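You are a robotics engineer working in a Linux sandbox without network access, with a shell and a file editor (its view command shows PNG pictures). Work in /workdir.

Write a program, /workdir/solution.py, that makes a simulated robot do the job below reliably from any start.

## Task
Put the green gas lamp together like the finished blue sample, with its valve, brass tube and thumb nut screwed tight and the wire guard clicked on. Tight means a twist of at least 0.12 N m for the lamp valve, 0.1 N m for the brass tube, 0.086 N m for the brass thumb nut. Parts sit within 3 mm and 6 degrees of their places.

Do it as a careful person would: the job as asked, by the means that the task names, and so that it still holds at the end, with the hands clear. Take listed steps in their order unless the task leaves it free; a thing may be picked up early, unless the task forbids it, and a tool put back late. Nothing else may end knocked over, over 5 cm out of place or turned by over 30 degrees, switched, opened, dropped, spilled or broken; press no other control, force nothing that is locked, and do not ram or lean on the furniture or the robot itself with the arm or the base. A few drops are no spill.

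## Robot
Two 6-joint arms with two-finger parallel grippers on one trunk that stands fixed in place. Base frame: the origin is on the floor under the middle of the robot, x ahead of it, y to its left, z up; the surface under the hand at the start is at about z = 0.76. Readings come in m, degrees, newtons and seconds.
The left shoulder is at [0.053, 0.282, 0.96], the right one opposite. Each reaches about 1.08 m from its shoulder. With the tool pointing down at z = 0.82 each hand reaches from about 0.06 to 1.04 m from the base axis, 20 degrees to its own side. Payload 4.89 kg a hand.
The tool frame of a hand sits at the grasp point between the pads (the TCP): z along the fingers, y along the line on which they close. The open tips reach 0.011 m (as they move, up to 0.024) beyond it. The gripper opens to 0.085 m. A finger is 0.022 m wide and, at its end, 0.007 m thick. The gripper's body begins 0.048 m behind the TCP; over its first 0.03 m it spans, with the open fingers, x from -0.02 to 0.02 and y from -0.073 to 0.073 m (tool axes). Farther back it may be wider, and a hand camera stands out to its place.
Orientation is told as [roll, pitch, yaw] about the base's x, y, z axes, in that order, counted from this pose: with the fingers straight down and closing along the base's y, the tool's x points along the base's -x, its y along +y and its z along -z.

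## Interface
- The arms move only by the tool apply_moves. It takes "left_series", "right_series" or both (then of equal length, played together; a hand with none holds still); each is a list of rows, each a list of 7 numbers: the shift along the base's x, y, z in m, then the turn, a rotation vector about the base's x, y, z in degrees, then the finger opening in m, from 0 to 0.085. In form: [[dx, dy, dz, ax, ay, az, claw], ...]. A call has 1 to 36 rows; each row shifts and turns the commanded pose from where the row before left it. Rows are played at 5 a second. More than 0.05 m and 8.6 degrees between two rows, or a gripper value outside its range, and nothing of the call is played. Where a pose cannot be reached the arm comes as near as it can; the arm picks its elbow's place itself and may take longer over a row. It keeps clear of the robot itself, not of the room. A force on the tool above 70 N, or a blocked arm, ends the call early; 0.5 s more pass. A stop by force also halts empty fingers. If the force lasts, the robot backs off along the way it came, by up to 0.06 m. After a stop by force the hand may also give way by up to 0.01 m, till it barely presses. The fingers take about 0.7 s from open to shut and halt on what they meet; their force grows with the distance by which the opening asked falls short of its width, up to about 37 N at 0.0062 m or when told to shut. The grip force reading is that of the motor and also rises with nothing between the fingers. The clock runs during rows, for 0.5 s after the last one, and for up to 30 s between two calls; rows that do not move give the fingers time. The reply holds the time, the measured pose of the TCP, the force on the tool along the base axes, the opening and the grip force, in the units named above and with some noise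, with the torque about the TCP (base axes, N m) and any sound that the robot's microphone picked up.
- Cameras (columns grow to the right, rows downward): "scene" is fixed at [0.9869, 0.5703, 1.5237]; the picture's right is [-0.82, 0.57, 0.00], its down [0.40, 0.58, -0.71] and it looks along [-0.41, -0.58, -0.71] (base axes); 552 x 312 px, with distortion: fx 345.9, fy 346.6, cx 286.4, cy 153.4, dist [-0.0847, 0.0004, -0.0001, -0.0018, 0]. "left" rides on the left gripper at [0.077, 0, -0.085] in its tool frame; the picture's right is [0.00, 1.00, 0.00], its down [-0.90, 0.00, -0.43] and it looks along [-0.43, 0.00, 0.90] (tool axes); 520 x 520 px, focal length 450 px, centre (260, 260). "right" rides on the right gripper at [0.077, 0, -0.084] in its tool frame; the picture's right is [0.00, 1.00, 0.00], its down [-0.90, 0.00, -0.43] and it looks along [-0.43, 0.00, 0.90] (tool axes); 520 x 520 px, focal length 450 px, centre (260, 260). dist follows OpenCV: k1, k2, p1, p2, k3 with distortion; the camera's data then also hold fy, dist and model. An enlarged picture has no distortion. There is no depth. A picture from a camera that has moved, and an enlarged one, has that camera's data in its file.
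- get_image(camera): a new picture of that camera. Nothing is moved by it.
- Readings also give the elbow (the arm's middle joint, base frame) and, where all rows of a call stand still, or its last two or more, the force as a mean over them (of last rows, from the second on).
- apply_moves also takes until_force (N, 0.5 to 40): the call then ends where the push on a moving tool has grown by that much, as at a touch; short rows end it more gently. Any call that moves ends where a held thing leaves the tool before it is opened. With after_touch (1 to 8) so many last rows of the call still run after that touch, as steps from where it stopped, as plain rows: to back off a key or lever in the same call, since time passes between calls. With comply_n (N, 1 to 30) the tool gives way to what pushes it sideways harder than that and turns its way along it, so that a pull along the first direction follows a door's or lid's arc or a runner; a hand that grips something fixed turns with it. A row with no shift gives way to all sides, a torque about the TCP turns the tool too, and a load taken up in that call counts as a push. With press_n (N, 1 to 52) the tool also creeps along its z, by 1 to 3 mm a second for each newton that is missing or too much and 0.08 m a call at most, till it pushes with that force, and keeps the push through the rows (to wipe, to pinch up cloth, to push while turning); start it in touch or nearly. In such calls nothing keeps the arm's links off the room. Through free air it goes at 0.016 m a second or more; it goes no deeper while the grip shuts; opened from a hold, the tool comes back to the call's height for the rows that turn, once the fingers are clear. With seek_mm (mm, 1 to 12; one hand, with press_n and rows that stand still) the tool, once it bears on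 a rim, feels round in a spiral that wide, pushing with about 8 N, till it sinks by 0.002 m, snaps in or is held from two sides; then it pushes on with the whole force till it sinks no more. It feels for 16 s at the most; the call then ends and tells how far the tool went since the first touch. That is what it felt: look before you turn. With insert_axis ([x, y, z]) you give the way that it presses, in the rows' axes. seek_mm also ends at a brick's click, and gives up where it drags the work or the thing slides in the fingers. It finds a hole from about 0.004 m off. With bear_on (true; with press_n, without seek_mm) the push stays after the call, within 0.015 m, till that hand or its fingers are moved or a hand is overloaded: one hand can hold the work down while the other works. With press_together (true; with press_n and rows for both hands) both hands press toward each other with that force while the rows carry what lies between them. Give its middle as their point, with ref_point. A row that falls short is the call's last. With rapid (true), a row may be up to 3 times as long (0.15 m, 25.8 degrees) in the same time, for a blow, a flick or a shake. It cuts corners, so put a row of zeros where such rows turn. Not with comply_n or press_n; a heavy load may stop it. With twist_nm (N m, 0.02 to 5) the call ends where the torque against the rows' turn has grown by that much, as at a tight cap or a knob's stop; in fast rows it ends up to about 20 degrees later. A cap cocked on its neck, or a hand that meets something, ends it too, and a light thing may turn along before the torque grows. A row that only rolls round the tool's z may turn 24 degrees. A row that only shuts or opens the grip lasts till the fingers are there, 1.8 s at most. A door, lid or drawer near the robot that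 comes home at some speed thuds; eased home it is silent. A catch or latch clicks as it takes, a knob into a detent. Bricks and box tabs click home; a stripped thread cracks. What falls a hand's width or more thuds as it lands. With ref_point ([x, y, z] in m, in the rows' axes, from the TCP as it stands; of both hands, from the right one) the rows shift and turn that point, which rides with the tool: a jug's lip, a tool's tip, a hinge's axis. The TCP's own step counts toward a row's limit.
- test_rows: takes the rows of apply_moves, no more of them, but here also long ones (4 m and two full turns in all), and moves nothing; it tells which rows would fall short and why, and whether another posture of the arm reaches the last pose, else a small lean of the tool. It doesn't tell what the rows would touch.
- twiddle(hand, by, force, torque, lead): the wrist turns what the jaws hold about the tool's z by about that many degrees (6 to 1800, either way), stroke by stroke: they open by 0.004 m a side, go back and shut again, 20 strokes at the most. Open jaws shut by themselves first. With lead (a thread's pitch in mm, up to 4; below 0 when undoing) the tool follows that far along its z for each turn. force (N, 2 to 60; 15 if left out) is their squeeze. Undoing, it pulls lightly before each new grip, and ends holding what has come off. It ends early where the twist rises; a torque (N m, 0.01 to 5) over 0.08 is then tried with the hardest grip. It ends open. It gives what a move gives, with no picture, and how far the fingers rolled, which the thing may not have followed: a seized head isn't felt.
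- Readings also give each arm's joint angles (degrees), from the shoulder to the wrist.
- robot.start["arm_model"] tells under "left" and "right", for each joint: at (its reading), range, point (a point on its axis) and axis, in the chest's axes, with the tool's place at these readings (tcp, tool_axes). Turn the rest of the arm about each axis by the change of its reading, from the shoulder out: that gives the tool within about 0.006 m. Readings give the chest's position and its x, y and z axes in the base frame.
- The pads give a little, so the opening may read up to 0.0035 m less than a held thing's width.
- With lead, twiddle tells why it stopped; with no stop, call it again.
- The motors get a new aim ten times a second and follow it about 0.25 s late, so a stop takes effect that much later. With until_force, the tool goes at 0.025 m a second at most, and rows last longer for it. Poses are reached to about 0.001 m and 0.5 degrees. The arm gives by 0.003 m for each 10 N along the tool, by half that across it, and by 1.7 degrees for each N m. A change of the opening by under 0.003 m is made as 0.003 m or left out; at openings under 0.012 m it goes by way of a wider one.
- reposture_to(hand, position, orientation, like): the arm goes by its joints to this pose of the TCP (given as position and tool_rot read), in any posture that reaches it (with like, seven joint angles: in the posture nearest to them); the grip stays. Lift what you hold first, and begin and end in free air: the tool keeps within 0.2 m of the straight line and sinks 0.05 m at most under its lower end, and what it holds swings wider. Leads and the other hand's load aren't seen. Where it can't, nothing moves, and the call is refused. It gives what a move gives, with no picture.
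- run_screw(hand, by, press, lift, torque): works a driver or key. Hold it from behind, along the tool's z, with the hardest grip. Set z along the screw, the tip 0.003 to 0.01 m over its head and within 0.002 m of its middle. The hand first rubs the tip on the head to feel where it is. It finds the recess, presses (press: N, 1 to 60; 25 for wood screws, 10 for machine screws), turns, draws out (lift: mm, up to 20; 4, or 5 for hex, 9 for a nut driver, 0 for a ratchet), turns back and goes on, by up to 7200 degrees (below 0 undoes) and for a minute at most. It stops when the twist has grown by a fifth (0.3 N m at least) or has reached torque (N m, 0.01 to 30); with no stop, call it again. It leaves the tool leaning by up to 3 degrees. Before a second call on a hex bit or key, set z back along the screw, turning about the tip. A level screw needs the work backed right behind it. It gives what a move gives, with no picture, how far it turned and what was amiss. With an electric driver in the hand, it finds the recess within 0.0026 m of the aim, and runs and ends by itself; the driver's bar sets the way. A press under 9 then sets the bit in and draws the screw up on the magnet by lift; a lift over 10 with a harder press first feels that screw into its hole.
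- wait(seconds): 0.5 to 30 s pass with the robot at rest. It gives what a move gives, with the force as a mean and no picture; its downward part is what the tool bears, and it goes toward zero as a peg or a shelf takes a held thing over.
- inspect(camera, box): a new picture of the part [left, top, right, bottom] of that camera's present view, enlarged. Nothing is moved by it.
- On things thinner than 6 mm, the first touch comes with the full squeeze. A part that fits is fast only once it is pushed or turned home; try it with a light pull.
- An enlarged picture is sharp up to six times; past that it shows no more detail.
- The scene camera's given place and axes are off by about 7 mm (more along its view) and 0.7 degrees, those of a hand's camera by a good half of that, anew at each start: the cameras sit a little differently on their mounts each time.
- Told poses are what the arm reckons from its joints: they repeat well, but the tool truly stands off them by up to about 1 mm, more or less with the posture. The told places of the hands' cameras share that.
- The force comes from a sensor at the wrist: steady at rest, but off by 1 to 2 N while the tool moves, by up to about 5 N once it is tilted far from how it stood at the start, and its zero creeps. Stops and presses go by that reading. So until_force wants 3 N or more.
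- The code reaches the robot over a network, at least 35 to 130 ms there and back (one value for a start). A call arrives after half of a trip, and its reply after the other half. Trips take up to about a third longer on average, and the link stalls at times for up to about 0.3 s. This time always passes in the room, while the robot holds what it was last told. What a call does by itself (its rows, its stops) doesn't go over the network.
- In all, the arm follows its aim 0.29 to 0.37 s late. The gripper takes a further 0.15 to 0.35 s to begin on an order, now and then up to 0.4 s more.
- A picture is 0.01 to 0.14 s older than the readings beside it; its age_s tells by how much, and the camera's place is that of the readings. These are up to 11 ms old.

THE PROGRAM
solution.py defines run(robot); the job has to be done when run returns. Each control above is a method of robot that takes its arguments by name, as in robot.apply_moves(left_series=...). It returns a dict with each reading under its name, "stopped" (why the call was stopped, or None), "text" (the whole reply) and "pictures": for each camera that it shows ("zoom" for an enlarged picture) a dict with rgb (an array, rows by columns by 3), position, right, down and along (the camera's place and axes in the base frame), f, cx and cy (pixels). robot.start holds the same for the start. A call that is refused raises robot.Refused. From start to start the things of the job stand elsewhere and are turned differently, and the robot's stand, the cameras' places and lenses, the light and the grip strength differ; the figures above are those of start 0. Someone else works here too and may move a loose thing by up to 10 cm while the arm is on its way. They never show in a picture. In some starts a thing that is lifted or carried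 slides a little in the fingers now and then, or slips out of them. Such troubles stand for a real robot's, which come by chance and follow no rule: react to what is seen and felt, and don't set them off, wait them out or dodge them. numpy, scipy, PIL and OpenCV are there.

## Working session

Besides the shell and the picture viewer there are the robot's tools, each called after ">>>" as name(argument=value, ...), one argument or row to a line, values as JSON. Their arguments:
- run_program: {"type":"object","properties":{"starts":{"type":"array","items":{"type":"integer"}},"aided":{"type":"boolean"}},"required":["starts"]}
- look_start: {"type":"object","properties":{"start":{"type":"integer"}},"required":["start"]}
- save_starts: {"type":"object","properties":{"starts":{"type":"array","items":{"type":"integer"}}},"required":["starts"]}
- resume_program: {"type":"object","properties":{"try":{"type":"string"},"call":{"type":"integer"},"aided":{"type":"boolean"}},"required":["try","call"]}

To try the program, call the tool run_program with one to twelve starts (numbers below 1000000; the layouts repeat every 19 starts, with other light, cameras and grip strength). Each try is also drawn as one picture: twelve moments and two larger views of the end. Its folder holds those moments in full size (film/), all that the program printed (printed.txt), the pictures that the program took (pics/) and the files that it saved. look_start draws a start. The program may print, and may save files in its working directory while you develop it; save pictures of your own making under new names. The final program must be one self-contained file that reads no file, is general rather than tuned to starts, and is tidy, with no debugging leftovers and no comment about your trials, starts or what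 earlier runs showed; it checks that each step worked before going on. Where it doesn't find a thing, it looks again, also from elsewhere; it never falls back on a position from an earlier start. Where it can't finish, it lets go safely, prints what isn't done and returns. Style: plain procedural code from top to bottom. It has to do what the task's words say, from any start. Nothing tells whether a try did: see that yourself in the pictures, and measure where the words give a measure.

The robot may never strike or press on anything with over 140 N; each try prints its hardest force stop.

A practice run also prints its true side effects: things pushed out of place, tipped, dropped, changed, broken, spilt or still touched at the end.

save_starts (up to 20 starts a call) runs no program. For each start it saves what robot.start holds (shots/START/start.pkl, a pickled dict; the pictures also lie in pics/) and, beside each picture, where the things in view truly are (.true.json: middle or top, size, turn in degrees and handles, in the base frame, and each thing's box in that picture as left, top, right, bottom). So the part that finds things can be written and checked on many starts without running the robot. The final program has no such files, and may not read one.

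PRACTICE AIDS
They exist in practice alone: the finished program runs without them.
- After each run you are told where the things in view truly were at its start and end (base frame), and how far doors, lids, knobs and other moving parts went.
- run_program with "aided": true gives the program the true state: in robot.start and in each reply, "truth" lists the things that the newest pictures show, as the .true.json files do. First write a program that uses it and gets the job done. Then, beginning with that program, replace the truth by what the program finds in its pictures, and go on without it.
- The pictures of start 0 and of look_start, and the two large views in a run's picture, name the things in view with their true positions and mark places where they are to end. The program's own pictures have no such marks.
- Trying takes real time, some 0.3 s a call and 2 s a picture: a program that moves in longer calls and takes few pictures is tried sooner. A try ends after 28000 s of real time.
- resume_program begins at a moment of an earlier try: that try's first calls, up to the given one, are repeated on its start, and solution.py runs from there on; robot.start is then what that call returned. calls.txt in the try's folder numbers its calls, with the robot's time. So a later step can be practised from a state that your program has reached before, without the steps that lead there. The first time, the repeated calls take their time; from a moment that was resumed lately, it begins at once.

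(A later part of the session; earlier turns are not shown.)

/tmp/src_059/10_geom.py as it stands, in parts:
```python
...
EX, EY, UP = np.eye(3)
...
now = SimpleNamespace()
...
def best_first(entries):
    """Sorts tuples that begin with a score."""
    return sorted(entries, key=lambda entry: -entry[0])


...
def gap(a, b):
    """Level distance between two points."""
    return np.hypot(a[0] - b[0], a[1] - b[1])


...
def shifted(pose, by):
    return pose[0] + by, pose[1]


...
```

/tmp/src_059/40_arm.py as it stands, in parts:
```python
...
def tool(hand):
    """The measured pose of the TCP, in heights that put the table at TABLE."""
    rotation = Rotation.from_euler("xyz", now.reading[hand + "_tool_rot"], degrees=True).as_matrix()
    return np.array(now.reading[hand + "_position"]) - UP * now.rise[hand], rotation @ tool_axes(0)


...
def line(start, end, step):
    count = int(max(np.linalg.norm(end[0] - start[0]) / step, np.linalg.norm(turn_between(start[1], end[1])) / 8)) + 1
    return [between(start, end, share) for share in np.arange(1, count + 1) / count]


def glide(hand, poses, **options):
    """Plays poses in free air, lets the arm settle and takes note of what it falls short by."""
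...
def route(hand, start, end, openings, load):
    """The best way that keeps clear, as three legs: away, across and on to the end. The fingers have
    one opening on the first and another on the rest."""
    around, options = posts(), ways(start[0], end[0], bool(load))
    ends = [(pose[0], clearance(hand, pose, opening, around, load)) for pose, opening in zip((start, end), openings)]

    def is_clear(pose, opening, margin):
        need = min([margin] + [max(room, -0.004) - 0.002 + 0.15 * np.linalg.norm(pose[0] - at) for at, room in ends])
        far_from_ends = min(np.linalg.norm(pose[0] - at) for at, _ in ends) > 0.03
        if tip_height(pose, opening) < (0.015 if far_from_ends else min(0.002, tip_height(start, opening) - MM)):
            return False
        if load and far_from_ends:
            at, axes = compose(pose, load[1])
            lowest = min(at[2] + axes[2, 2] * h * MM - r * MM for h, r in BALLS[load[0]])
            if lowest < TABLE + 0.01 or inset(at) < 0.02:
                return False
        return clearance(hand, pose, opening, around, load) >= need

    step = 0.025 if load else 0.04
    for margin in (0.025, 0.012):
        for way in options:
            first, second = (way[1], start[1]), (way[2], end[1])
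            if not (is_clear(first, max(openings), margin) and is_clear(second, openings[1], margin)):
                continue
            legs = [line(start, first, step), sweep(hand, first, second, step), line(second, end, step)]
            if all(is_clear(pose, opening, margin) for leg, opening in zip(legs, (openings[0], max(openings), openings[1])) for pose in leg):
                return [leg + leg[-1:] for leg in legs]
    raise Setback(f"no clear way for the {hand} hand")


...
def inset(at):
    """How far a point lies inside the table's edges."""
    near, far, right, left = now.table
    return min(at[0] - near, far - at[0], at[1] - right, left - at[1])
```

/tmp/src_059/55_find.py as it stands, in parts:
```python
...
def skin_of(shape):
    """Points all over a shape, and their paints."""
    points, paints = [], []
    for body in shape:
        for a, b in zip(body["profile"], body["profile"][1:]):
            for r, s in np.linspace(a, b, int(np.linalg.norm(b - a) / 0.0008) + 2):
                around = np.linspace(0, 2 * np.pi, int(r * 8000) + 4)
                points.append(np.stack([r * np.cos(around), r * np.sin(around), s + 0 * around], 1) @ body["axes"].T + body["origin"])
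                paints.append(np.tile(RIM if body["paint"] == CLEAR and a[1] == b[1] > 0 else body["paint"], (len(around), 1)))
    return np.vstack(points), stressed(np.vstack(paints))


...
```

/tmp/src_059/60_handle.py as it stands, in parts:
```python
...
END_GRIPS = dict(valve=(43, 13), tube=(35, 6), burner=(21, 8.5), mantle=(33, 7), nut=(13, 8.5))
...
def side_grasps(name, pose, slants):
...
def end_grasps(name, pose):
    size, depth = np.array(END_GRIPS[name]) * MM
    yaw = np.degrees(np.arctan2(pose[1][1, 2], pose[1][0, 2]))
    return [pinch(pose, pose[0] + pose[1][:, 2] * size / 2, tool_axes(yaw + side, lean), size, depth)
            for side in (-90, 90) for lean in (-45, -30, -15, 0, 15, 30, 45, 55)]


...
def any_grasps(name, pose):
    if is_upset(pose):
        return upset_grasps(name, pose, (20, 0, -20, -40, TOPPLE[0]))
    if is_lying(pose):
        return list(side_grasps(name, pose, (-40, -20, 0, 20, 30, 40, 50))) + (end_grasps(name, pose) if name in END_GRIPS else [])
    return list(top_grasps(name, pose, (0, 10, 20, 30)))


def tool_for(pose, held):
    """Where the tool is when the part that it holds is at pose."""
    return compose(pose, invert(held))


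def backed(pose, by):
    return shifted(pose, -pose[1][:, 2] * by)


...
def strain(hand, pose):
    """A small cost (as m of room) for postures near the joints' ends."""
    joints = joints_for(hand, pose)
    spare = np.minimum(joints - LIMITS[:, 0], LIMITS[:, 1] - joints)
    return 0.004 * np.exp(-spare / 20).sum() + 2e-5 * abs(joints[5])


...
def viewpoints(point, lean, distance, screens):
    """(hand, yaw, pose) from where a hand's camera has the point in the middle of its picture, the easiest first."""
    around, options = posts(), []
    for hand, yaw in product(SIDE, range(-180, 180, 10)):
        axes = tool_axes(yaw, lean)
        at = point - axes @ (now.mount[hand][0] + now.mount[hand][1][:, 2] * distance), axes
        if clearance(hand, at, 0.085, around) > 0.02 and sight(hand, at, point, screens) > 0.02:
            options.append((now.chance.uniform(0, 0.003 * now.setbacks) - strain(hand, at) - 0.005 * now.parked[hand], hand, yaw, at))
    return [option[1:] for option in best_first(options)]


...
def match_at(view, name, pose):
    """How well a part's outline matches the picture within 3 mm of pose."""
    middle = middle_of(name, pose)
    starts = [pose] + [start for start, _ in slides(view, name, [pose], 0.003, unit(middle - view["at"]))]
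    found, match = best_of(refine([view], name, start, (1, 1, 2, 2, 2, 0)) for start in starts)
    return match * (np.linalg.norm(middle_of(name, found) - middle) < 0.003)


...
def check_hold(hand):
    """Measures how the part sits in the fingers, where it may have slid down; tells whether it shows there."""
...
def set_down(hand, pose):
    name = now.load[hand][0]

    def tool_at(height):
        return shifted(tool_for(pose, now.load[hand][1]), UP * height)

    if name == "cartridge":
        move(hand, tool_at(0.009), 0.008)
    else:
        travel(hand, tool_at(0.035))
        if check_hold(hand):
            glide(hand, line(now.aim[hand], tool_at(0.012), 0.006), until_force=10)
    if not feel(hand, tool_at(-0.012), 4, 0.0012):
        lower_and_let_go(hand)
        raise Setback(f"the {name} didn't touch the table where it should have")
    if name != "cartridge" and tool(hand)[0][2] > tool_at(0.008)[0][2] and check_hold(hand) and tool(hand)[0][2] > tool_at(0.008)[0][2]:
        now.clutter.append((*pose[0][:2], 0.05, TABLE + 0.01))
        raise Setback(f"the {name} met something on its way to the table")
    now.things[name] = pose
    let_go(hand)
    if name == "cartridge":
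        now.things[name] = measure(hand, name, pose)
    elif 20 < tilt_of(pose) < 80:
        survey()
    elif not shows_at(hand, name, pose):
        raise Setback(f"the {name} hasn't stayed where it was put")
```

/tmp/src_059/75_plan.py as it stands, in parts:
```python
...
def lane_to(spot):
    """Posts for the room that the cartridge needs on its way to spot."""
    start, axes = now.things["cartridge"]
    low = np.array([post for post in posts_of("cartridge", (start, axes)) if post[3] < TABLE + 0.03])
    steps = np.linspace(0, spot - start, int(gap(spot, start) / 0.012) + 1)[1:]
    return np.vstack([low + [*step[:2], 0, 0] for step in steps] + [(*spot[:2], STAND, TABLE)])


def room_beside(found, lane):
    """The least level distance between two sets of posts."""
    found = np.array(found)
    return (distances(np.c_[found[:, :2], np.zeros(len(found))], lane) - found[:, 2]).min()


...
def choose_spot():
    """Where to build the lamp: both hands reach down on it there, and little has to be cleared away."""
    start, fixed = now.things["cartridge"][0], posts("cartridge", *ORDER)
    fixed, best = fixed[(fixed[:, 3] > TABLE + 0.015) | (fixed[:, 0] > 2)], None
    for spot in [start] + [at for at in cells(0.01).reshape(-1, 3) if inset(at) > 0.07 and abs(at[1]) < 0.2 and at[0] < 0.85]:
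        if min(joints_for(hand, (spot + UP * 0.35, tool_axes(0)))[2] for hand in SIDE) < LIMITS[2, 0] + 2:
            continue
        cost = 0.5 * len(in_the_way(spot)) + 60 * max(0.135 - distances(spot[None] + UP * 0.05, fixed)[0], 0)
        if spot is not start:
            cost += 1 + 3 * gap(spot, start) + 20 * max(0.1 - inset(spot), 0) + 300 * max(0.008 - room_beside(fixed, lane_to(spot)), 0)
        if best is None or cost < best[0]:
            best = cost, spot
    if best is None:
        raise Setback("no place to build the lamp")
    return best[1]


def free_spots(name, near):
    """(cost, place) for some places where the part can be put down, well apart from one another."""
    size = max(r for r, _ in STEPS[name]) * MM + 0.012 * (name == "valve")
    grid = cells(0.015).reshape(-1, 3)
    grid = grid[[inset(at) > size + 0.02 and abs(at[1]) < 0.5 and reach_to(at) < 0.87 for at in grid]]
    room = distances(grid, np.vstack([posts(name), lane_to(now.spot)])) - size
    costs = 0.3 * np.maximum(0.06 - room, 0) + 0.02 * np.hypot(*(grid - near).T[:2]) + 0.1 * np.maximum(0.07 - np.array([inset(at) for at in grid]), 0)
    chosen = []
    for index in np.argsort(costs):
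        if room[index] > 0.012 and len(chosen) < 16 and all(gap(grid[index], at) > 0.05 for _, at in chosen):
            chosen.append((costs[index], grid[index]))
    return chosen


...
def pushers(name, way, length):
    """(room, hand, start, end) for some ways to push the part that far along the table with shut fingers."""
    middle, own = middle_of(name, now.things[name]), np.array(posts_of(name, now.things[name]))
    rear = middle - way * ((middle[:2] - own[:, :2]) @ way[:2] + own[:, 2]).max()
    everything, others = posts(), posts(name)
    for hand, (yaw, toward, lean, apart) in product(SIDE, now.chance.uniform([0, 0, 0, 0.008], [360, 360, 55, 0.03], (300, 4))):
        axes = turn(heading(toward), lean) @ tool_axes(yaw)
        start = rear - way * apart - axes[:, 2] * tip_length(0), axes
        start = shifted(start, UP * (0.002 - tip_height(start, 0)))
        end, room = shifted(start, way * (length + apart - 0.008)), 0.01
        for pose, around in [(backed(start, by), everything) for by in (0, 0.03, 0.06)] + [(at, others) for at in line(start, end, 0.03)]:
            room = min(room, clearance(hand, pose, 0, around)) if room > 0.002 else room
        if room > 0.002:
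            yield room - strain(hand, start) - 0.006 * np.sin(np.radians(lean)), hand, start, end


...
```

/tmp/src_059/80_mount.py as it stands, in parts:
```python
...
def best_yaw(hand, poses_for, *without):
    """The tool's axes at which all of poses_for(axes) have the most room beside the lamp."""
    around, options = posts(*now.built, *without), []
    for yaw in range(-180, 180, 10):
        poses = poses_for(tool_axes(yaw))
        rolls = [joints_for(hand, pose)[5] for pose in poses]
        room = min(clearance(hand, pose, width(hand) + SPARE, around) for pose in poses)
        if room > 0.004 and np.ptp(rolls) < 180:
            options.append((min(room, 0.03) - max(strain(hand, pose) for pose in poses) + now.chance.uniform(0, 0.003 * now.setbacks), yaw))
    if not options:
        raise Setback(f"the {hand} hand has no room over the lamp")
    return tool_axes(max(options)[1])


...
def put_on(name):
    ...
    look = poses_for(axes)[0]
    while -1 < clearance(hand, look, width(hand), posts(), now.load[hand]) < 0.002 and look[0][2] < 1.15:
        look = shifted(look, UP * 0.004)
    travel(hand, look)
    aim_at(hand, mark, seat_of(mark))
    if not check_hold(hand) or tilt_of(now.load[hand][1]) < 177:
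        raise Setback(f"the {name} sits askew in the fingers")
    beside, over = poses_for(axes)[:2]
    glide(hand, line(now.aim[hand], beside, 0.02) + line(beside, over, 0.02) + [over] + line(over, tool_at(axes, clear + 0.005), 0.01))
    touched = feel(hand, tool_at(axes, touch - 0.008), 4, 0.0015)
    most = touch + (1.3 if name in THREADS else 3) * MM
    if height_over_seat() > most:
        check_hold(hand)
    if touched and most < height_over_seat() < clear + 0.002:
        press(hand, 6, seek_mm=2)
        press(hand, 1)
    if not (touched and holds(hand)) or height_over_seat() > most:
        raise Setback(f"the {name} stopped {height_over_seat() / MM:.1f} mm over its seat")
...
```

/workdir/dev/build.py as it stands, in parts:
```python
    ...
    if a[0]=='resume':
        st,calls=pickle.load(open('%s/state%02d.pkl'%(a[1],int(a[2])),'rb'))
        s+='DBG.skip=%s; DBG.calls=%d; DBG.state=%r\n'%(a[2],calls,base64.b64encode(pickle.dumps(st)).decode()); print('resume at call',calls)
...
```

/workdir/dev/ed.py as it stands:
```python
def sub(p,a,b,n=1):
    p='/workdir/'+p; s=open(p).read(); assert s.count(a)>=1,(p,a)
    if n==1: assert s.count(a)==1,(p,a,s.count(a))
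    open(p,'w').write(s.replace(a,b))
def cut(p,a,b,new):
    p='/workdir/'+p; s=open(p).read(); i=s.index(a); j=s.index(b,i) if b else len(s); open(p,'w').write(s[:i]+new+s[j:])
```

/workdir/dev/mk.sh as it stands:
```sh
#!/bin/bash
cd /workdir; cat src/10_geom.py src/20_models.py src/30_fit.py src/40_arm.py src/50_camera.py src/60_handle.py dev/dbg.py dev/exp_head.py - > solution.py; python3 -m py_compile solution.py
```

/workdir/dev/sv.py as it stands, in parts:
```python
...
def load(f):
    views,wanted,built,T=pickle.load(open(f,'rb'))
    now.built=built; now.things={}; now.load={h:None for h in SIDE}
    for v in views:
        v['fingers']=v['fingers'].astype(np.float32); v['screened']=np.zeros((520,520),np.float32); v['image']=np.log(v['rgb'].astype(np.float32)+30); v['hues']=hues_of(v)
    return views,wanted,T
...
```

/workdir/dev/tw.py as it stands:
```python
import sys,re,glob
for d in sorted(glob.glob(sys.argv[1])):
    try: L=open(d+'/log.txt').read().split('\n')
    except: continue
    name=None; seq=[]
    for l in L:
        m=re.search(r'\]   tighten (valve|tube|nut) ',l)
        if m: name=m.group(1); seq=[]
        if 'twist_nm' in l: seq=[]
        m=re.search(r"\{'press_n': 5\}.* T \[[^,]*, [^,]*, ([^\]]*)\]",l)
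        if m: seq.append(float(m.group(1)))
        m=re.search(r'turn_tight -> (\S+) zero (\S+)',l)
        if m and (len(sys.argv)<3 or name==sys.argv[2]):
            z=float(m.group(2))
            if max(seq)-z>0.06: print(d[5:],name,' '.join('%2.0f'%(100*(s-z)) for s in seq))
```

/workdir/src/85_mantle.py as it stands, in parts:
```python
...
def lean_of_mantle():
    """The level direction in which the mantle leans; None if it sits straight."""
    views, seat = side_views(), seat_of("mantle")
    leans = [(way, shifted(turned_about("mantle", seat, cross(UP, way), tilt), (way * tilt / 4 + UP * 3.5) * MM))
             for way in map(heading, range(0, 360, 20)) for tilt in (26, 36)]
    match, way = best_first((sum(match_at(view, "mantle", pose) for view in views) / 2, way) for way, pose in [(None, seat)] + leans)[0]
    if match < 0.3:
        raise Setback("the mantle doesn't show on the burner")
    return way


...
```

```bash
cd /workdir && python3 dev/tw.py 'runs/05[4-9]_start*' > /tmp/tw.txt; for p in valve tube nut; do echo $p $(grep " $p " /tmp/tw.txt | awk '{m=0; for(i=3;i<=NF;i++) if($i>m)m=$i; print m}' | sort -n | tr '\n' ' '); done; grep -il crack runs/05*_start*/log.txt; grep "059_" /tmp/tw.txt
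```

```text
valve 18 18 19 19 19 19 20 20 20 20 20 20 20 20 20 20 20 20 20 20 20 20 20 20 20 21 21 21 21 21 21 21 21 21 21 21 21 21 21 22 22 22 22 22 22 22 22 22 22 22 22 22 22 22 22 22 22 22 22 22 23 23 23 24 49 53
tube 14 14 14 15 15 15 15 15 15 16 16 16 16 16 16 16 16 16 16 16 16 16 16 16 16 16 17 17 17 17 17 17 17 17 17 17 17 17 17 17 18 18 18 18 18 18 18 18 18 18 18 18 18 18 18 19 19 19 19 20 20 20 20 20 21 22
nut 15 15 15 16 16 16 16 16 16 16 16 16 16 16 16 16 16 16 16 16 16 16 17 17 17 17 17 17 17 17 17 17 17 17 18 18 18 18 18 18 18 18 18 18 18 18 18 18 18 18 18 19 19 19 19 19 20 20 20 20 21 21 21 21 21 21 21 22 22 22 23 23 24
059_start102 valve 15 18 21
059_start102 tube 14 15 16
059_start102 nut  9 12 17 18
059_start115 valve 13 16 19 20
059_start115 tube 11  9 12 15 15 17
059_start115 nut 10 15 16 18
059_start118 valve 13 18 21
059_start118 tube 12 14 16 16
059_start118 nut 12 17 15
059_start119 valve 13 15 19 21
059_start119 tube 15 16 17
059_start119 nut 10 15 19
059_start121 valve 17 21 22
059_start121 tube 10 13 16 16
059_start121 nut 12 16 24
059_start122 valve 20 22 53
059_start122 tube 18 22 19
059_start122 nut 12 17 22
059_start123 valve 12 14 18 21
059_start123 tube 11 13 17 17
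059_start123 nut 14 16 19
059_start124 valve 11 13 17 20
059_start124 tube 14 15 14
059_start124 nut 11 17 14 11 14 17 14
059_start125 valve 20 49
059_start125 tube  1  1  1  4 11  8 13 18 19
059_start125 nut 12 16 19
059_start126 valve 11 15 18 23
059_start126 tube 13 10  9 13 15 17
059_start126 nut  9 11 13 15 16
059_start127 valve 13 20 20
059_start127 tube 10 11 16 15 17
059_start127 nut 12 17 17
059_start128 valve 12 13 19 21
059_start128 tube 15 14 17
059_start128 nut 10  9 10 11 15 14 15
```

```bash
cd /workdir && awk '/tighten valve/{f=1} f{print} /tighten ->/{if(f)exit}' runs/059_start125/log.txt | cut -c1-200; grep -n "heard" runs/05[4-9]_start*/log.txt | sed 's/.*heard/heard/' | sort | uniq -c
```

```text
[123  362.9]   tighten valve cartridge -1.0 valve -134.0
[125  367.2]    o030 measure neck  [0.7277 0.0153 0.8601] d [-0.   0.2 -0.4] [ 0. -0.  0.] m 0.73 0.28 0.30 cpu 0.3 
[127  372.6]     feel False left [ 0.55  0.08 -0.7 ]
[132  379.1]      apply_moves r {'twist_nm': 0.06} [0.7279, 0.0149, 0.9096] yaw -74.4 F [-0.2, 0.1, -1.9] T [0.08, -0.05, 0.01] w 0.0314 
[133  392.8]      apply_moves r {'twist_nm': 0.06} [0.728, 0.0153, 0.9096] yaw -80.0 F [-0.5, 0.3, -2.6] T [0.01, -0.07, 0.07] w 0.0314 
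[138  402.6]      apply_moves r {'twist_nm': 0.06} [0.7277, 0.0151, 0.9111] yaw -171.3 F [0.2, 0.1, 0.4] T [-0.03, -0.04, -0.01] w 0.0314 stopped in row 3 (right hand): the torque grew by the amount a
[139  403.8]      apply_moves r {'press_n': 5} [0.7277, 0.0151, 0.9111] yaw -175.2 F [-0.1, -0.7, 4.5] T [0.03, 0.08, 0.04] w 0.0314 
[140  405.6]      apply_moves r {'press_n': 5} [0.7277, 0.0151, 0.9111] yaw -179.2 F [-0.1, -0.4, 4.1] T [0.01, 0.07, 0.05] w 0.0314 
[141  407.4]      apply_moves r {'press_n': 5} [0.7277, 0.0151, 0.9111] yaw 176.9 F [-0.6, -0.6, 5.9] T [-0.02, 0.07, 0.04] w 0.0314 
[142  409.2]      apply_moves r {'press_n': 5} [0.7277, 0.0151, 0.9111] yaw 172.8 F [-0.1, -0.5, 4.3] T [-0.01, 0.08, 0.07] w 0.0314 
[143  411.0]      apply_moves r {'press_n': 5} [0.7278, 0.0151, 0.9111] yaw 168.9 F [-0.2, -0.3, 4.5] T [-0.05, 0.05, 0.04] w 0.0314 
[144  412.8]      apply_moves r {'press_n': 1} [0.7278, 0.0151, 0.9111] yaw 168.9 F [0.5, -0.2, 0.7] T [-0.01, 0.02, 0.04] w 0.0314 
[144  414.4]   turn_tight -> 0.031 zero 0.022 proud 3.3
[149  420.4]      apply_moves r {'twist_nm': 0.08} [0.7279, 0.0149, 0.9085] yaw -74.1 F [0.5, 0.0, -2.1] T [0.0, 0.06, 0.02] w 0.0314 
[150  430.5]      apply_moves r {'twist_nm': 0.08} [0.728, 0.0151, 0.9085] yaw -79.7 F [-0.5, -0.2, -2.6] T [0.07, -0.08, 0.06] w 0.0314 
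[155  441.0]      apply_moves r {'twist_nm': 0.08} [0.728, 0.0151, 0.9095] yaw 157.3 F [0.8, 0.1, 1.0] T [0.0, 0.02, 0.0] w 0.0314 stopped in row 6 (right hand): the torque grew by the amount asked; t
[156  443.9]      apply_moves r {'press_n': 5} [0.728, 0.0151, 0.9094] yaw 153.1 F [-0.3, -0.5, 6.1] T [-0.04, 0.09, 0.07] w 0.0314 
[157  445.9]      apply_moves r {'press_n': 5} [0.7281, 0.0153, 0.9093] yaw 149.1 F [0.2, -0.9, 4.2] T [0.07, 0.12, 0.06] w 0.0314 
[158  447.7]      apply_moves r {'press_n': 5} [0.7281, 0.0153, 0.9093] yaw 145.4 F [-0.3, -0.4, 6.1] T [-0.05, 0.11, 0.05] w 0.0314 
[159  449.5]      apply_moves r {'press_n': 5} [0.7281, 0.0153, 0.9093] yaw 141.3 F [0.5, -1.0, 4.2] T [0.05, 0.17, 0.05] w 0.0314 
[160  451.3]      apply_moves r {'press_n': 5} [0.7281, 0.0153, 0.9093] yaw 137.2 F [0.2, -0.4, 4.5] T [-0.04, 0.14, 0.03] w 0.0314 
[161  453.1]      apply_moves r {'press_n': 1} [0.7281, 0.0153, 0.9093] yaw 137.2 F [0.7, -0.4, 0.5] T [0.03, 0.09, 0.04] w 0.0314 
[161  454.7]   turn_tight -> 0.035 zero 0.025 proud 1.9
[166  461.3]      apply_moves r {'twist_nm': 0.1} [0.7277, 0.0156, 0.9069] yaw -74.5 F [0.0, -0.7, 0.1] T [0.09, -0.02, 0.02] w 0.0314 
[167  471.0]      apply_moves r {'twist_nm': 0.1} [0.7281, 0.0157, 0.9074] yaw -79.9 F [0.6, -0.6, -0.5] T [0.07, 0.07, 0.0] w 0.0314 
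[172  482.3]      apply_moves r {'twist_nm': 0.1} [0.7275, 0.015, 0.9077] yaw 100.6 F [-0.6, -3.5, 1.9] T [0.03, -0.01, 0.11] w 0.0314 
[173  490.3]      apply_moves r {'twist_nm': 0.1} [0.7271, 0.0157, 0.9076] yaw 85.4 F [-0.5, -1.1, 0.9] T [0.05, 0.0, -0.19] w 0.0314 stopped in row 7 (right hand): the torque grew by the amount asked
[174  492.5]      apply_moves r {'press_n': 5} [0.7271, 0.0157, 0.9075] yaw 82.1 F [-0.4, -0.7, 3.8] T [0.0, 0.07, 0.22] w 0.0314 
[175  494.4]      apply_moves r {'press_n': 5} [0.7271, 0.0158, 0.9075] yaw 78.6 F [-0.2, -1.6, 3.8] T [0.09, 0.08, 0.51] w 0.0314 
[176  496.2]      apply_moves r {'press_n': 1} [0.727, 0.0158, 0.9075] yaw 78.2 F [0.3, -0.4, -0.1] T [0.03, 0.03, 0.31] w 0.0314 
[176  497.8]   turn_tight -> 0.230 zero 0.020 proud 0.5
[179  501.4]    o031 shows_at neck True [0.7271 0.0157 0.8569] d [-0.7  0.3  0.9] [0. 0. 0.] m 0.80 0.80 0.80 0.45 cpu 0.3 
[179  501.4]   tighten -> cartridge -4.0 valve -48.0
      1 heard: pop
      1 heard: pop / stopped in row 6 (left hand): TOUCH; the commanded pose now lies on the row's line, as far along as the tool got
      3 heard: pop / stopped in row 8 (right hand): TOUCH; the commanded pose now lies on the row's line, as far along as the tool got
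     52 heard: snap
      1 heard: thud
      1 heard: thud / stopped in row 19 (right hand): the held thing left the tool; the commanded pose is now the measured one
      1 heard: thud, thud
```

```bash
cd /workdir && PYTHONPATH=dev python3 - <<'E'
from ed import *
sub('dev/build.py',"""st,calls=pickle.load(open('%s/state%02d.pkl'%(a[1],int(a[2])),'rb'))""","""st,calls=pickle.load(open('%s/state%02d.pkl'%(a[1],int(next((x[6:] for x in a if x.startswith('state=')),a[2]))),'rb'))""")
E
grep -n "STEP\|PRINT" runs/057_start107/log.txt | tail -12 | cut -c1-150; python3 dev/build.py resume runs/057_start107 15 state=1148 stop=16
```

```text
59:[106  319.9] STEP 12 make_room ('guard',) real 717
60:[106  319.9] STEP 13 make_room ('hood',) real 717
61:[106  319.9] STEP 14 make_room ('nut',) real 717
62:[106  319.9] STEP 15 mount ('valve',) real 717
90:[148  421.2] PRINT Setback: the valve has slipped out of the fingers.
98:[181  582.7] PRINT Setback: the valve isn't found.
106:[213  741.7] PRINT Setback: the valve isn't found.
114:[245  898.9] PRINT Setback: the valve isn't found.
122:[277 1059.3] PRINT Setback: the valve isn't found.
130:[309 1218.0] PRINT Setback: the valve isn't found.
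131:[309 1218.0] PRINT Giving up: too many setbacks.
133:[311 1225.8] PRINT Not done: valve, holder, tube, burner, mantle, glass, guard, hood, nut.
resume at call 148
2093 lines
```

>>> resume_program(
  try="057_start107",
  call=148,
  aided=true,
)

```text
start 107: the program ran to its end; ended at 702 s after 101 calls; force stops 0; side effects: none; picture: runs/060_start107/film.png
truly, at the start (base frame, m): green gas cartridge middle [0.715, -0.04, 0.811], turned 84.0 degrees; glass holder middle [0.662, 0.252, 0.767], turned 45.0 degrees; clay burner middle [0.654, -0.377, 0.77], turned 53.0 degrees; gas mantle middle [0.829, -0.048, 0.776], turned -119.0 degrees; lamp glass middle [0.84, 0.123, 0.799], turned 19.0 degrees; green lamp hood middle [0.672, 0.136, 0.771], turned -77.0 degrees; lamp valve middle [0.721, -0.299, 0.774], turned 145.0 degrees; brass tube middle [0.656, -0.191, 0.768], turned 126.0 degrees; wire guard middle [0.804, 0.263, 0.786], turned 60.0 degrees; brass thumb nut middle [0.721, -0.191, 0.766], turned -53.0 degrees; finished blue gas lamp middle [0.86, -0.29, 0.887], turned -90.0 degrees; pepper mill middle [1.02, -0.25, 0.85], turned 90.0 degrees
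truly, at the end (base frame, m): green gas cartridge middle [0.715, -0.04, 0.811], turned 84.0 degrees; glass holder middle [0.662, 0.252, 0.767], turned 45.0 degrees; clay burner middle [0.631, -0.339, 0.77], turned 13.0 degrees; gas mantle middle [0.9, 0.205, 0.776], turned 31.0 degrees; lamp glass middle [0.84, 0.123, 0.799], turned 19.0 degrees; green lamp hood middle [0.672, 0.136, 0.771], turned -77.0 degrees; lamp valve middle [0.728, -0.035, 0.878], turned -164.0 degrees; brass tube middle [0.656, -0.191, 0.768], turned 126.0 degrees; wire guard middle [0.804, 0.263, 0.786], turned 60.0 degrees
truly, parts that move: dial turns from 0 (shut) to 355 (open) degrees: 0 at the start, 0 to 0 on the way, 0 at the end
Setback: the valve isn't found.
Giving up: debug stop.
Not done: holder, tube, burner, mantle, glass, guard, hood, nut.
```

```bash
cd /workdir; grep -v "apply_moves\|feel" runs/060_start107/log.txt | cut -c1-220 | head -30; python3 dev/build.py resume runs/057_start108 20 state=1296 stop=21
```

```text
[148  422.4] STEP 15 mount ('valve',) real 286
[151  428.2]    o001 measure neck  [ 0.7253 -0.0424  0.8607] d [-5.1 -1.3  0.2] [ 0. -0.  0.] m 0.36 0.36 0.21 cpu 0.4 
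[151  428.2]   is_on_lamp -> False
[151  428.2]   put_on valve
[151  428.2] PRINT Setback: the valve isn't found.
[151  428.2]   empty_hands 
[163  452.6]   table [ 0.59   1.155 -0.655  0.395] sample [ 844 -288] | cartridge [729 -40] | hood [671 137] err 1 | valve [ 661 -416] L err 1 | mantle [899 205] err 1 | holder [661 252] err 1 | nut [ 720 -190] err 1 | t
[166  488.6]    o002 measure neck  [ 0.7249 -0.0408  0.8607] d [-4.5 -0.5  0.2] [-0. -0.  0.] m 0.31 0.25 0.22 cpu 0.3 
[166  488.6]   is_on_lamp -> False
[166  488.6]   put_on valve
[166  488.6]   pick right valve [ 0.679 -0.424  0.776] tilt 90 head 156 lean 30
[171  506.1]    o003 measure valve  [ 0.6774 -0.4289  0.7754] d [-0.5 -2.1 -0.6] [-5.  3. -9.] m 0.60 0.62 0.45 0.59 0.57 0.60 0.66 0.51  cpu 2.5 true [0.66, -0.416, 0.782] tilt 90
[174  513.9]    o004 shows_at valve True [ 0.6773 -0.4288  0.7758] d [-0.1  0.1 -0.2] [ 0. -0.  0.] m 0.83 0.83 0.47 0.41 cpu 0.3 true [0.66, -0.416, 0.782] tilt 90
[176  518.2]   pick -> True w 31.7
[176  518.2]   set_down [ 0.66 -0.44  0.76] tilt 0 head -30
[178  523.2]   o005 check_hold valve True m [0.71 0.71 0.71 0.71 0.41] moved [ 0.3 -0.1  0.2] rot [ 0.2 -0.1  0.6] held [-14.1  -0.1  24.1] fit [ 0.6599 -0.4395  0.7956] true [0.666, -0.442, 0.817] tilt 1
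[183  533.4]    o006 shows_at neck True [ 0.6601 -0.4391  0.7602] d [0.1 0.8 0.2] [0. 0. 0.] m 0.77 0.78 0.39 0.43 cpu 0.3 
[183  533.4]   pick right valve [ 0.66 -0.44  0.76] tilt 0 head -30 lean 0
[185  537.7]    o007 measure valve  [ 0.6601 -0.4392  0.76  ] d [0.1 0.8 0. ] [-0. -0.  0.] m 0.75 0.64 0.63 0.61 0.76 0.64 0.66 0.60 cpu 1.6 true [0.666, -0.442, 0.781] tilt 0
[188  544.8]    o008 shows_at neck True [ 0.6599 -0.439   0.76  ] d [-0.3  0.2 -0. ] [-0. -0. -0.] m 0.83 0.82 0.81 0.83 cpu 0.2 
[190  549.1]   pick -> True w 31.7
[193  565.5]    o009 measure nipple  [ 0.7299 -0.0411  0.7599] d [ 0.5 -0.8 -0.1] [-0. -0.  0.] m 0.89 0.89 0.30 cpu 0.2 
[194  565.5]   o010 check_hold valve True m [0.69 0.67 0.67 0.66 0.67] moved [ 0.8 -0.1  0.7] rot [-0.1  1.   2.1] held [ 0.5 -0.1 33.8] fit [0.7304 0.0135 0.8771] true [0.729, 0.021, 0.898] tilt 2
[201  579.9]    o011 shows_at neck True [ 0.7299 -0.0409  0.86  ] d [-0.1  0.2 -0.5] [ 0. -0. -0.] m 0.84 0.83 0.85 0.50 cpu 0.4 
[201  579.9]   tighten valve cartridge 85.0 valve 103.0
[203  583.3]    o012 measure neck  [ 0.7303 -0.0411  0.86  ] d [ 0.3  0.  -0.5] [ 0. -0.  0.] m 0.83 0.41 0.35 cpu 0.3 
[231  663.2]   turn_tight -> 0.020 zero 0.003 proud 0.9
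[242  691.5]   turn_tight -> 0.188 zero 0.002 proud 0.8
[245  695.0]    o013 shows_at neck True [ 0.7299 -0.041   0.8565] d [-0.4  0.   0.5] [ 0.  0. -0.] m 0.81 0.82 0.81 0.82 cpu 0.4 
[245  695.0]   tighten -> cartridge 84.0 valve -164.0
resume at call 296
2093 lines
```

>>> resume_program(
  try="057_start108",
  call=296,
  aided=true,
)

```text
start 108: the program ran to its end; ended at 941 s after 56 calls; force stops 0; side effects: none; picture: runs/061_start108/film.png
truly, at the start (base frame, m): green gas cartridge middle [0.795, -0.004, 0.811], turned -82.0 degrees; glass holder middle [0.615, 0.111, 0.767], turned -109.0 degrees; clay burner middle [0.743, -0.152, 0.77], turned -50.0 degrees; gas mantle middle [0.679, -0.104, 0.776], turned 153.0 degrees; lamp glass middle [0.866, 0.142, 0.799], turned -79.0 degrees; green lamp hood middle [0.757, 0.168, 0.771], turned -86.0 degrees; lamp valve middle [0.674, -0.385, 0.774], turned -60.0 degrees; brass tube middle [0.652, 0.008, 0.768], turned -164.0 degrees; wire guard middle [0.658, 0.289, 0.786], turned -107.0 degrees; brass thumb nut middle [0.645, -0.158, 0.766], turned -163.0 degrees; dial middle [0.92, 0.32, 0.808], turned to 0.0 degrees (shut 0.0, open 355.0); finished blue gas lamp middle [0.86, -0.29, 0.887], turned -90.0 degrees; kitchen timer middle [0.92, 0.32, 0.777], turned -110.0 degrees
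truly, at the end (base frame, m): green gas cartridge middle [0.776, 0.003, 0.811], turned -82.0 degrees; glass holder middle [0.761, 0.0, 0.898], turned -75.0 degrees; clay burner middle [0.76, 0.0, 0.93], turned -108.0 degrees; gas mantle middle [0.76, 0.0, 0.946], turned 88.0 degrees; lamp glass middle [0.76, 0.0, 0.932], turned 73.0 degrees; green lamp hood middle [0.757, 0.168, 0.771], turned -86.0 degrees; brass tube middle [0.761, 0.001, 0.911], turned 74.0 degrees; wire guard middle [0.658, 0.289, 0.786], turned -107.0 degrees; brass thumb nut middle [0.645, -0.158, 0.766], turned -163.0 degrees
truly, parts that move: dial turns from 0 (shut) to 355 (open) degrees: 0 at the start, 0 to 0 on the way, 0 at the end
Setback: the glass doesn't show where it was.
Giving up: debug stop.
Not done: guard, hood, nut.
```

```bash
cd /workdir; grep -c look_closer runs/061_start108/log.txt; python3 dev/build.py plain; awk 'length>128{print FILENAME":"FNR": "length}' src/*.py; echo; grep -n "#" solution.py | grep -v "# -----" | cut -c1-170
```

```text
2
1960 lines
unused {'BLUE'}
src/30_fit.py:87: 129
src/30_fit.py:164: 130
src/40_arm.py:272: 141
src/50_camera.py:57: 129
src/55_find.py:55: 134
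src/55_find.py:171: 130
src/55_find.py:182: 130
src/60_handle.py:80: 131
src/60_handle.py:118: 134
src/60_handle.py:321: 136
src/70_survey.py:55: 130
src/75_plan.py:46: 135
src/75_plan.py:60: 151
src/75_plan.py:105: 129
src/75_plan.py:128: 138
src/75_plan.py:135: 130
src/80_mount.py:33: 140
src/80_mount.py:85: 135
src/85_mantle.py:22: 136

15:# What the program knows at the moment; run() fills it.
85:# A part is a list of turned solids. A profile lists (radius, height) in mm. A part's own frame
86:# has its origin in the middle of its foot and z along its axis; a pose is (origin, axes).
87:# Paints are (red over green, blue over green, lightness), as logarithms relative to the table's wood.
131:# Heights of the parts' feet over the table in the finished lamp.
134:# The height on each part that its position is best seen at.
145:# Round pieces of the lamp to aim at.
326:PARKING = np.array([0.42, 0.54, 1.08])  # where the left hand waits while the right one works; mirrored for the right
373:PAD = 0.011  # half a pad's width
392:# Balls along each part's own axis: (height, radius) in mm.
396:# Each thing's rough outline: (radius, up to this height) in mm.
544:HIGH = TABLE + 0.14  # with the TCP this high, the fingers pass over any loose part
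774:# Lying: the foot's height over the table (mm), the tilt, and the rolls (degrees).
778:# Upside down: the foot's height over the table (mm).
807:# Half the size of a thing's main patch of colour, and that patch's height over the table (mm).
906:# A grasp is (width, the part's pose in the tool frame).
908:# Standing: width, and height of the finger tips over the part's foot (mm).
911:# Lying: width, the pads' least distance from the foot, their depth under the axis (mm), and the
912:# range of the hand's slant toward the part's top (degrees).
917:# Lying, by the two ends: length and the pads' depth under the axis (mm).
919:# Upside down: width, and the height over the table at which the part is that wide (mm).
922:TOPPLE = (-65, 45)  # to turn a part over, the hand takes it with the first lean and lets go with the second
923:SPARE = 0.014  # by how much the fingers open wider than the part
1044:KEYED = ("valve", "guard")  # parts that show how they are turned about their own axis
1045:ROUND = dict(cartridge="nipple", valve="neck", guard="boss")  # pieces that look the same however the part is turned
1303:# From where a hand looks at a part to calibrate its camera: offset (m) and yaw.
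1360:STAND = 0.095  # the radius that the cartridge's feet take up
1586:# What a part is aimed at, how far over its seat it clears the lamp, and how far over it it first touches (mm).
1590:# Threads: the lead (mm), the most turn that they take (degrees), the twist asked for and the twist to turn to (N m).
1592:FIRST_TURN, LAST_TURN = 90, 60  # degrees that are kept for starting a thread and for tightening it
1593:OVER_KNOB = 0.027  # finger tips this high over the valve's foot pass over its knob
1812:# The mantle only rests on the burner and is so light that it can hop half off and lean on the glass.
1864:TROUBLES = (Setback, LookupError, ValueError, cv2.error)  # the last three come of pictures that no fit can be made of
```

```bash
cd /workdir && PYTHONPATH=dev python3 - <<'E'
from ed import *
s=open('src/10_geom.py').read()
open('src/10_geom.py','w').write('''"""Puts the green gas lamp together.

The hands' cameras look over the table, and are calibrated on one of the parts. The cartridge is brought to where
both hands reach it. Then each part is stood up if it lies, taken from above, measured in the fingers and set on the
lamp by sight and touch. Valve, tube and nut are turned till the wrist feels them tight; the guard is pressed till it
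clicks. Every step is checked. After a setback the robot looks over the table anew and tries that step again.
"""
'''+s)
sub('src/40_arm.py','''            if all(is_clear(pose, opening, margin) for leg, opening in zip(legs, (openings[0], max(openings), openings[1])) for pose in leg):
''','''            widths = openings[0], max(openings), openings[1]
            if all(is_clear(pose, opening, margin) for leg, opening in zip(legs, widths) for pose in leg):
''')
sub('src/55_find.py','''                points.append(np.stack([r * np.cos(around), r * np.sin(around), s + 0 * around], 1) @ body["axes"].T + body["origin"])
''','''                ring = np.stack([r * np.cos(around), r * np.sin(around), s + 0 * around], 1)
                points.append(ring @ body["axes"].T + body["origin"])
''')
sub('src/60_handle.py','''        return list(side_grasps(name, pose, (-40, -20, 0, 20, 30, 40, 50))) + (end_grasps(name, pose) if name in END_GRIPS else [])
''','''        by_the_ends = end_grasps(name, pose) if name in END_GRIPS else []
        return list(side_grasps(name, pose, (-40, -20, 0, 20, 30, 40, 50))) + by_the_ends
''')
sub('src/60_handle.py','''            options.append((now.chance.uniform(0, 0.003 * now.setbacks) - strain(hand, at) - 0.005 * now.parked[hand], hand, yaw, at))
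''','''            ease = now.chance.uniform(0, 0.003 * now.setbacks) - strain(hand, at) - 0.005 * now.parked[hand]
            options.append((ease, hand, yaw, at))
''')
sub('src/60_handle.py','''        return shifted(tool_for(pose, now.load[hand][1]), UP * height)

''','''        return shifted(tool_for(pose, now.load[hand][1]), UP * height)

    def is_too_high():
        return tool(hand)[0][2] > tool_at(0.008)[0][2]

''')
sub('src/60_handle.py','''    if name != "cartridge" and tool(hand)[0][2] > tool_at(0.008)[0][2] and check_hold(hand) and tool(hand)[0][2] > tool_at(0.008)[0][2]:
''','''    if name != "cartridge" and is_too_high() and check_hold(hand) and is_too_high():  # and not because it has slid down
''')
sub('src/75_plan.py','''            cost += 1 + 3 * gap(spot, start) + 20 * max(0.1 - inset(spot), 0) + 300 * max(0.008 - room_beside(fixed, lane_to(spot)), 0)
''','''            lacking = max(0.008 - room_beside(fixed, lane_to(spot)), 0)
            cost += 1 + 3 * gap(spot, start) + 20 * max(0.1 - inset(spot), 0) + 300 * lacking
''')
sub('src/75_plan.py','''    costs = 0.3 * np.maximum(0.06 - room, 0) + 0.02 * np.hypot(*(grid - near).T[:2]) + 0.1 * np.maximum(0.07 - np.array([inset(at) for at in grid]), 0)
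''','''    insets = np.array([inset(at) for at in grid])
    costs = 0.3 * np.maximum(0.06 - room, 0) + 0.02 * np.hypot(*(grid - near).T[:2]) + 0.1 * np.maximum(0.07 - insets, 0)
''')
sub('src/75_plan.py','''        for pose, around in [(backed(start, by), everything) for by in (0, 0.03, 0.06)] + [(at, others) for at in line(start, end, 0.03)]:
''','''        coming = [(backed(start, by), everything) for by in (0, 0.03, 0.06)]
        for pose, around in coming + [(at, others) for at in line(start, end, 0.03)]:
''')
sub('src/80_mount.py','''            options.append((min(room, 0.03) - max(strain(hand, pose) for pose in poses) + now.chance.uniform(0, 0.003 * now.setbacks), yaw))
''','''            ease = min(room, 0.03) - max(strain(hand, pose) for pose in poses)
            options.append((ease + now.chance.uniform(0, 0.003 * now.setbacks), yaw))
''')
sub('src/80_mount.py','''    glide(hand, line(now.aim[hand], beside, 0.02) + line(beside, over, 0.02) + [over] + line(over, tool_at(axes, clear + 0.005), 0.01))
''','''    down = line(over, tool_at(axes, clear + 0.005), 0.01)
    glide(hand, line(now.aim[hand], beside, 0.02) + line(beside, over, 0.02) + [over] + down)
''')
sub('src/85_mantle.py','''    match, way = best_first((sum(match_at(view, "mantle", pose) for view in views) / 2, way) for way, pose in [(None, seat)] + leans)[0]
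''','''    fits = [(sum(match_at(view, "mantle", pose) for view in views) / 2, way) for way, pose in [(None, seat)] + leans]
    match, way = best_first(fits)[0]
''')
sub('src/80_mount.py','how far over it it first touches','where it first touches')
E
python3 dev/build.py plain; awk 'length>130{print FILENAME":"FNR": "length}' src/*.py; grep -n "open(\|truth\|pickle\|DBG\|import" solution.py; timeout 400 python3 dev/cover.py 057_start107 15 tube 6 lying any; md5sum solution.py; rm -rf /tmp/src_062; cp -r src /tmp/src_062; cp solution.py /tmp/solution_062.py
```

```text
1980 lines
unused {'BLUE'}
8:from itertools import product
9:from types import SimpleNamespace
11:import cv2
12:import numpy as np
13:from scipy.optimize import least_squares
14:from scipy.spatial.transform import Rotation
057_start107 tube lying any 6 / 6 {'Pm': 1, 'm': 2, 'mm': 3} 2.3s each
 (r,angle,rel heading,reach,did) []
cdb814c17a72476ecd8305b782b1e9d0  solution.py
```

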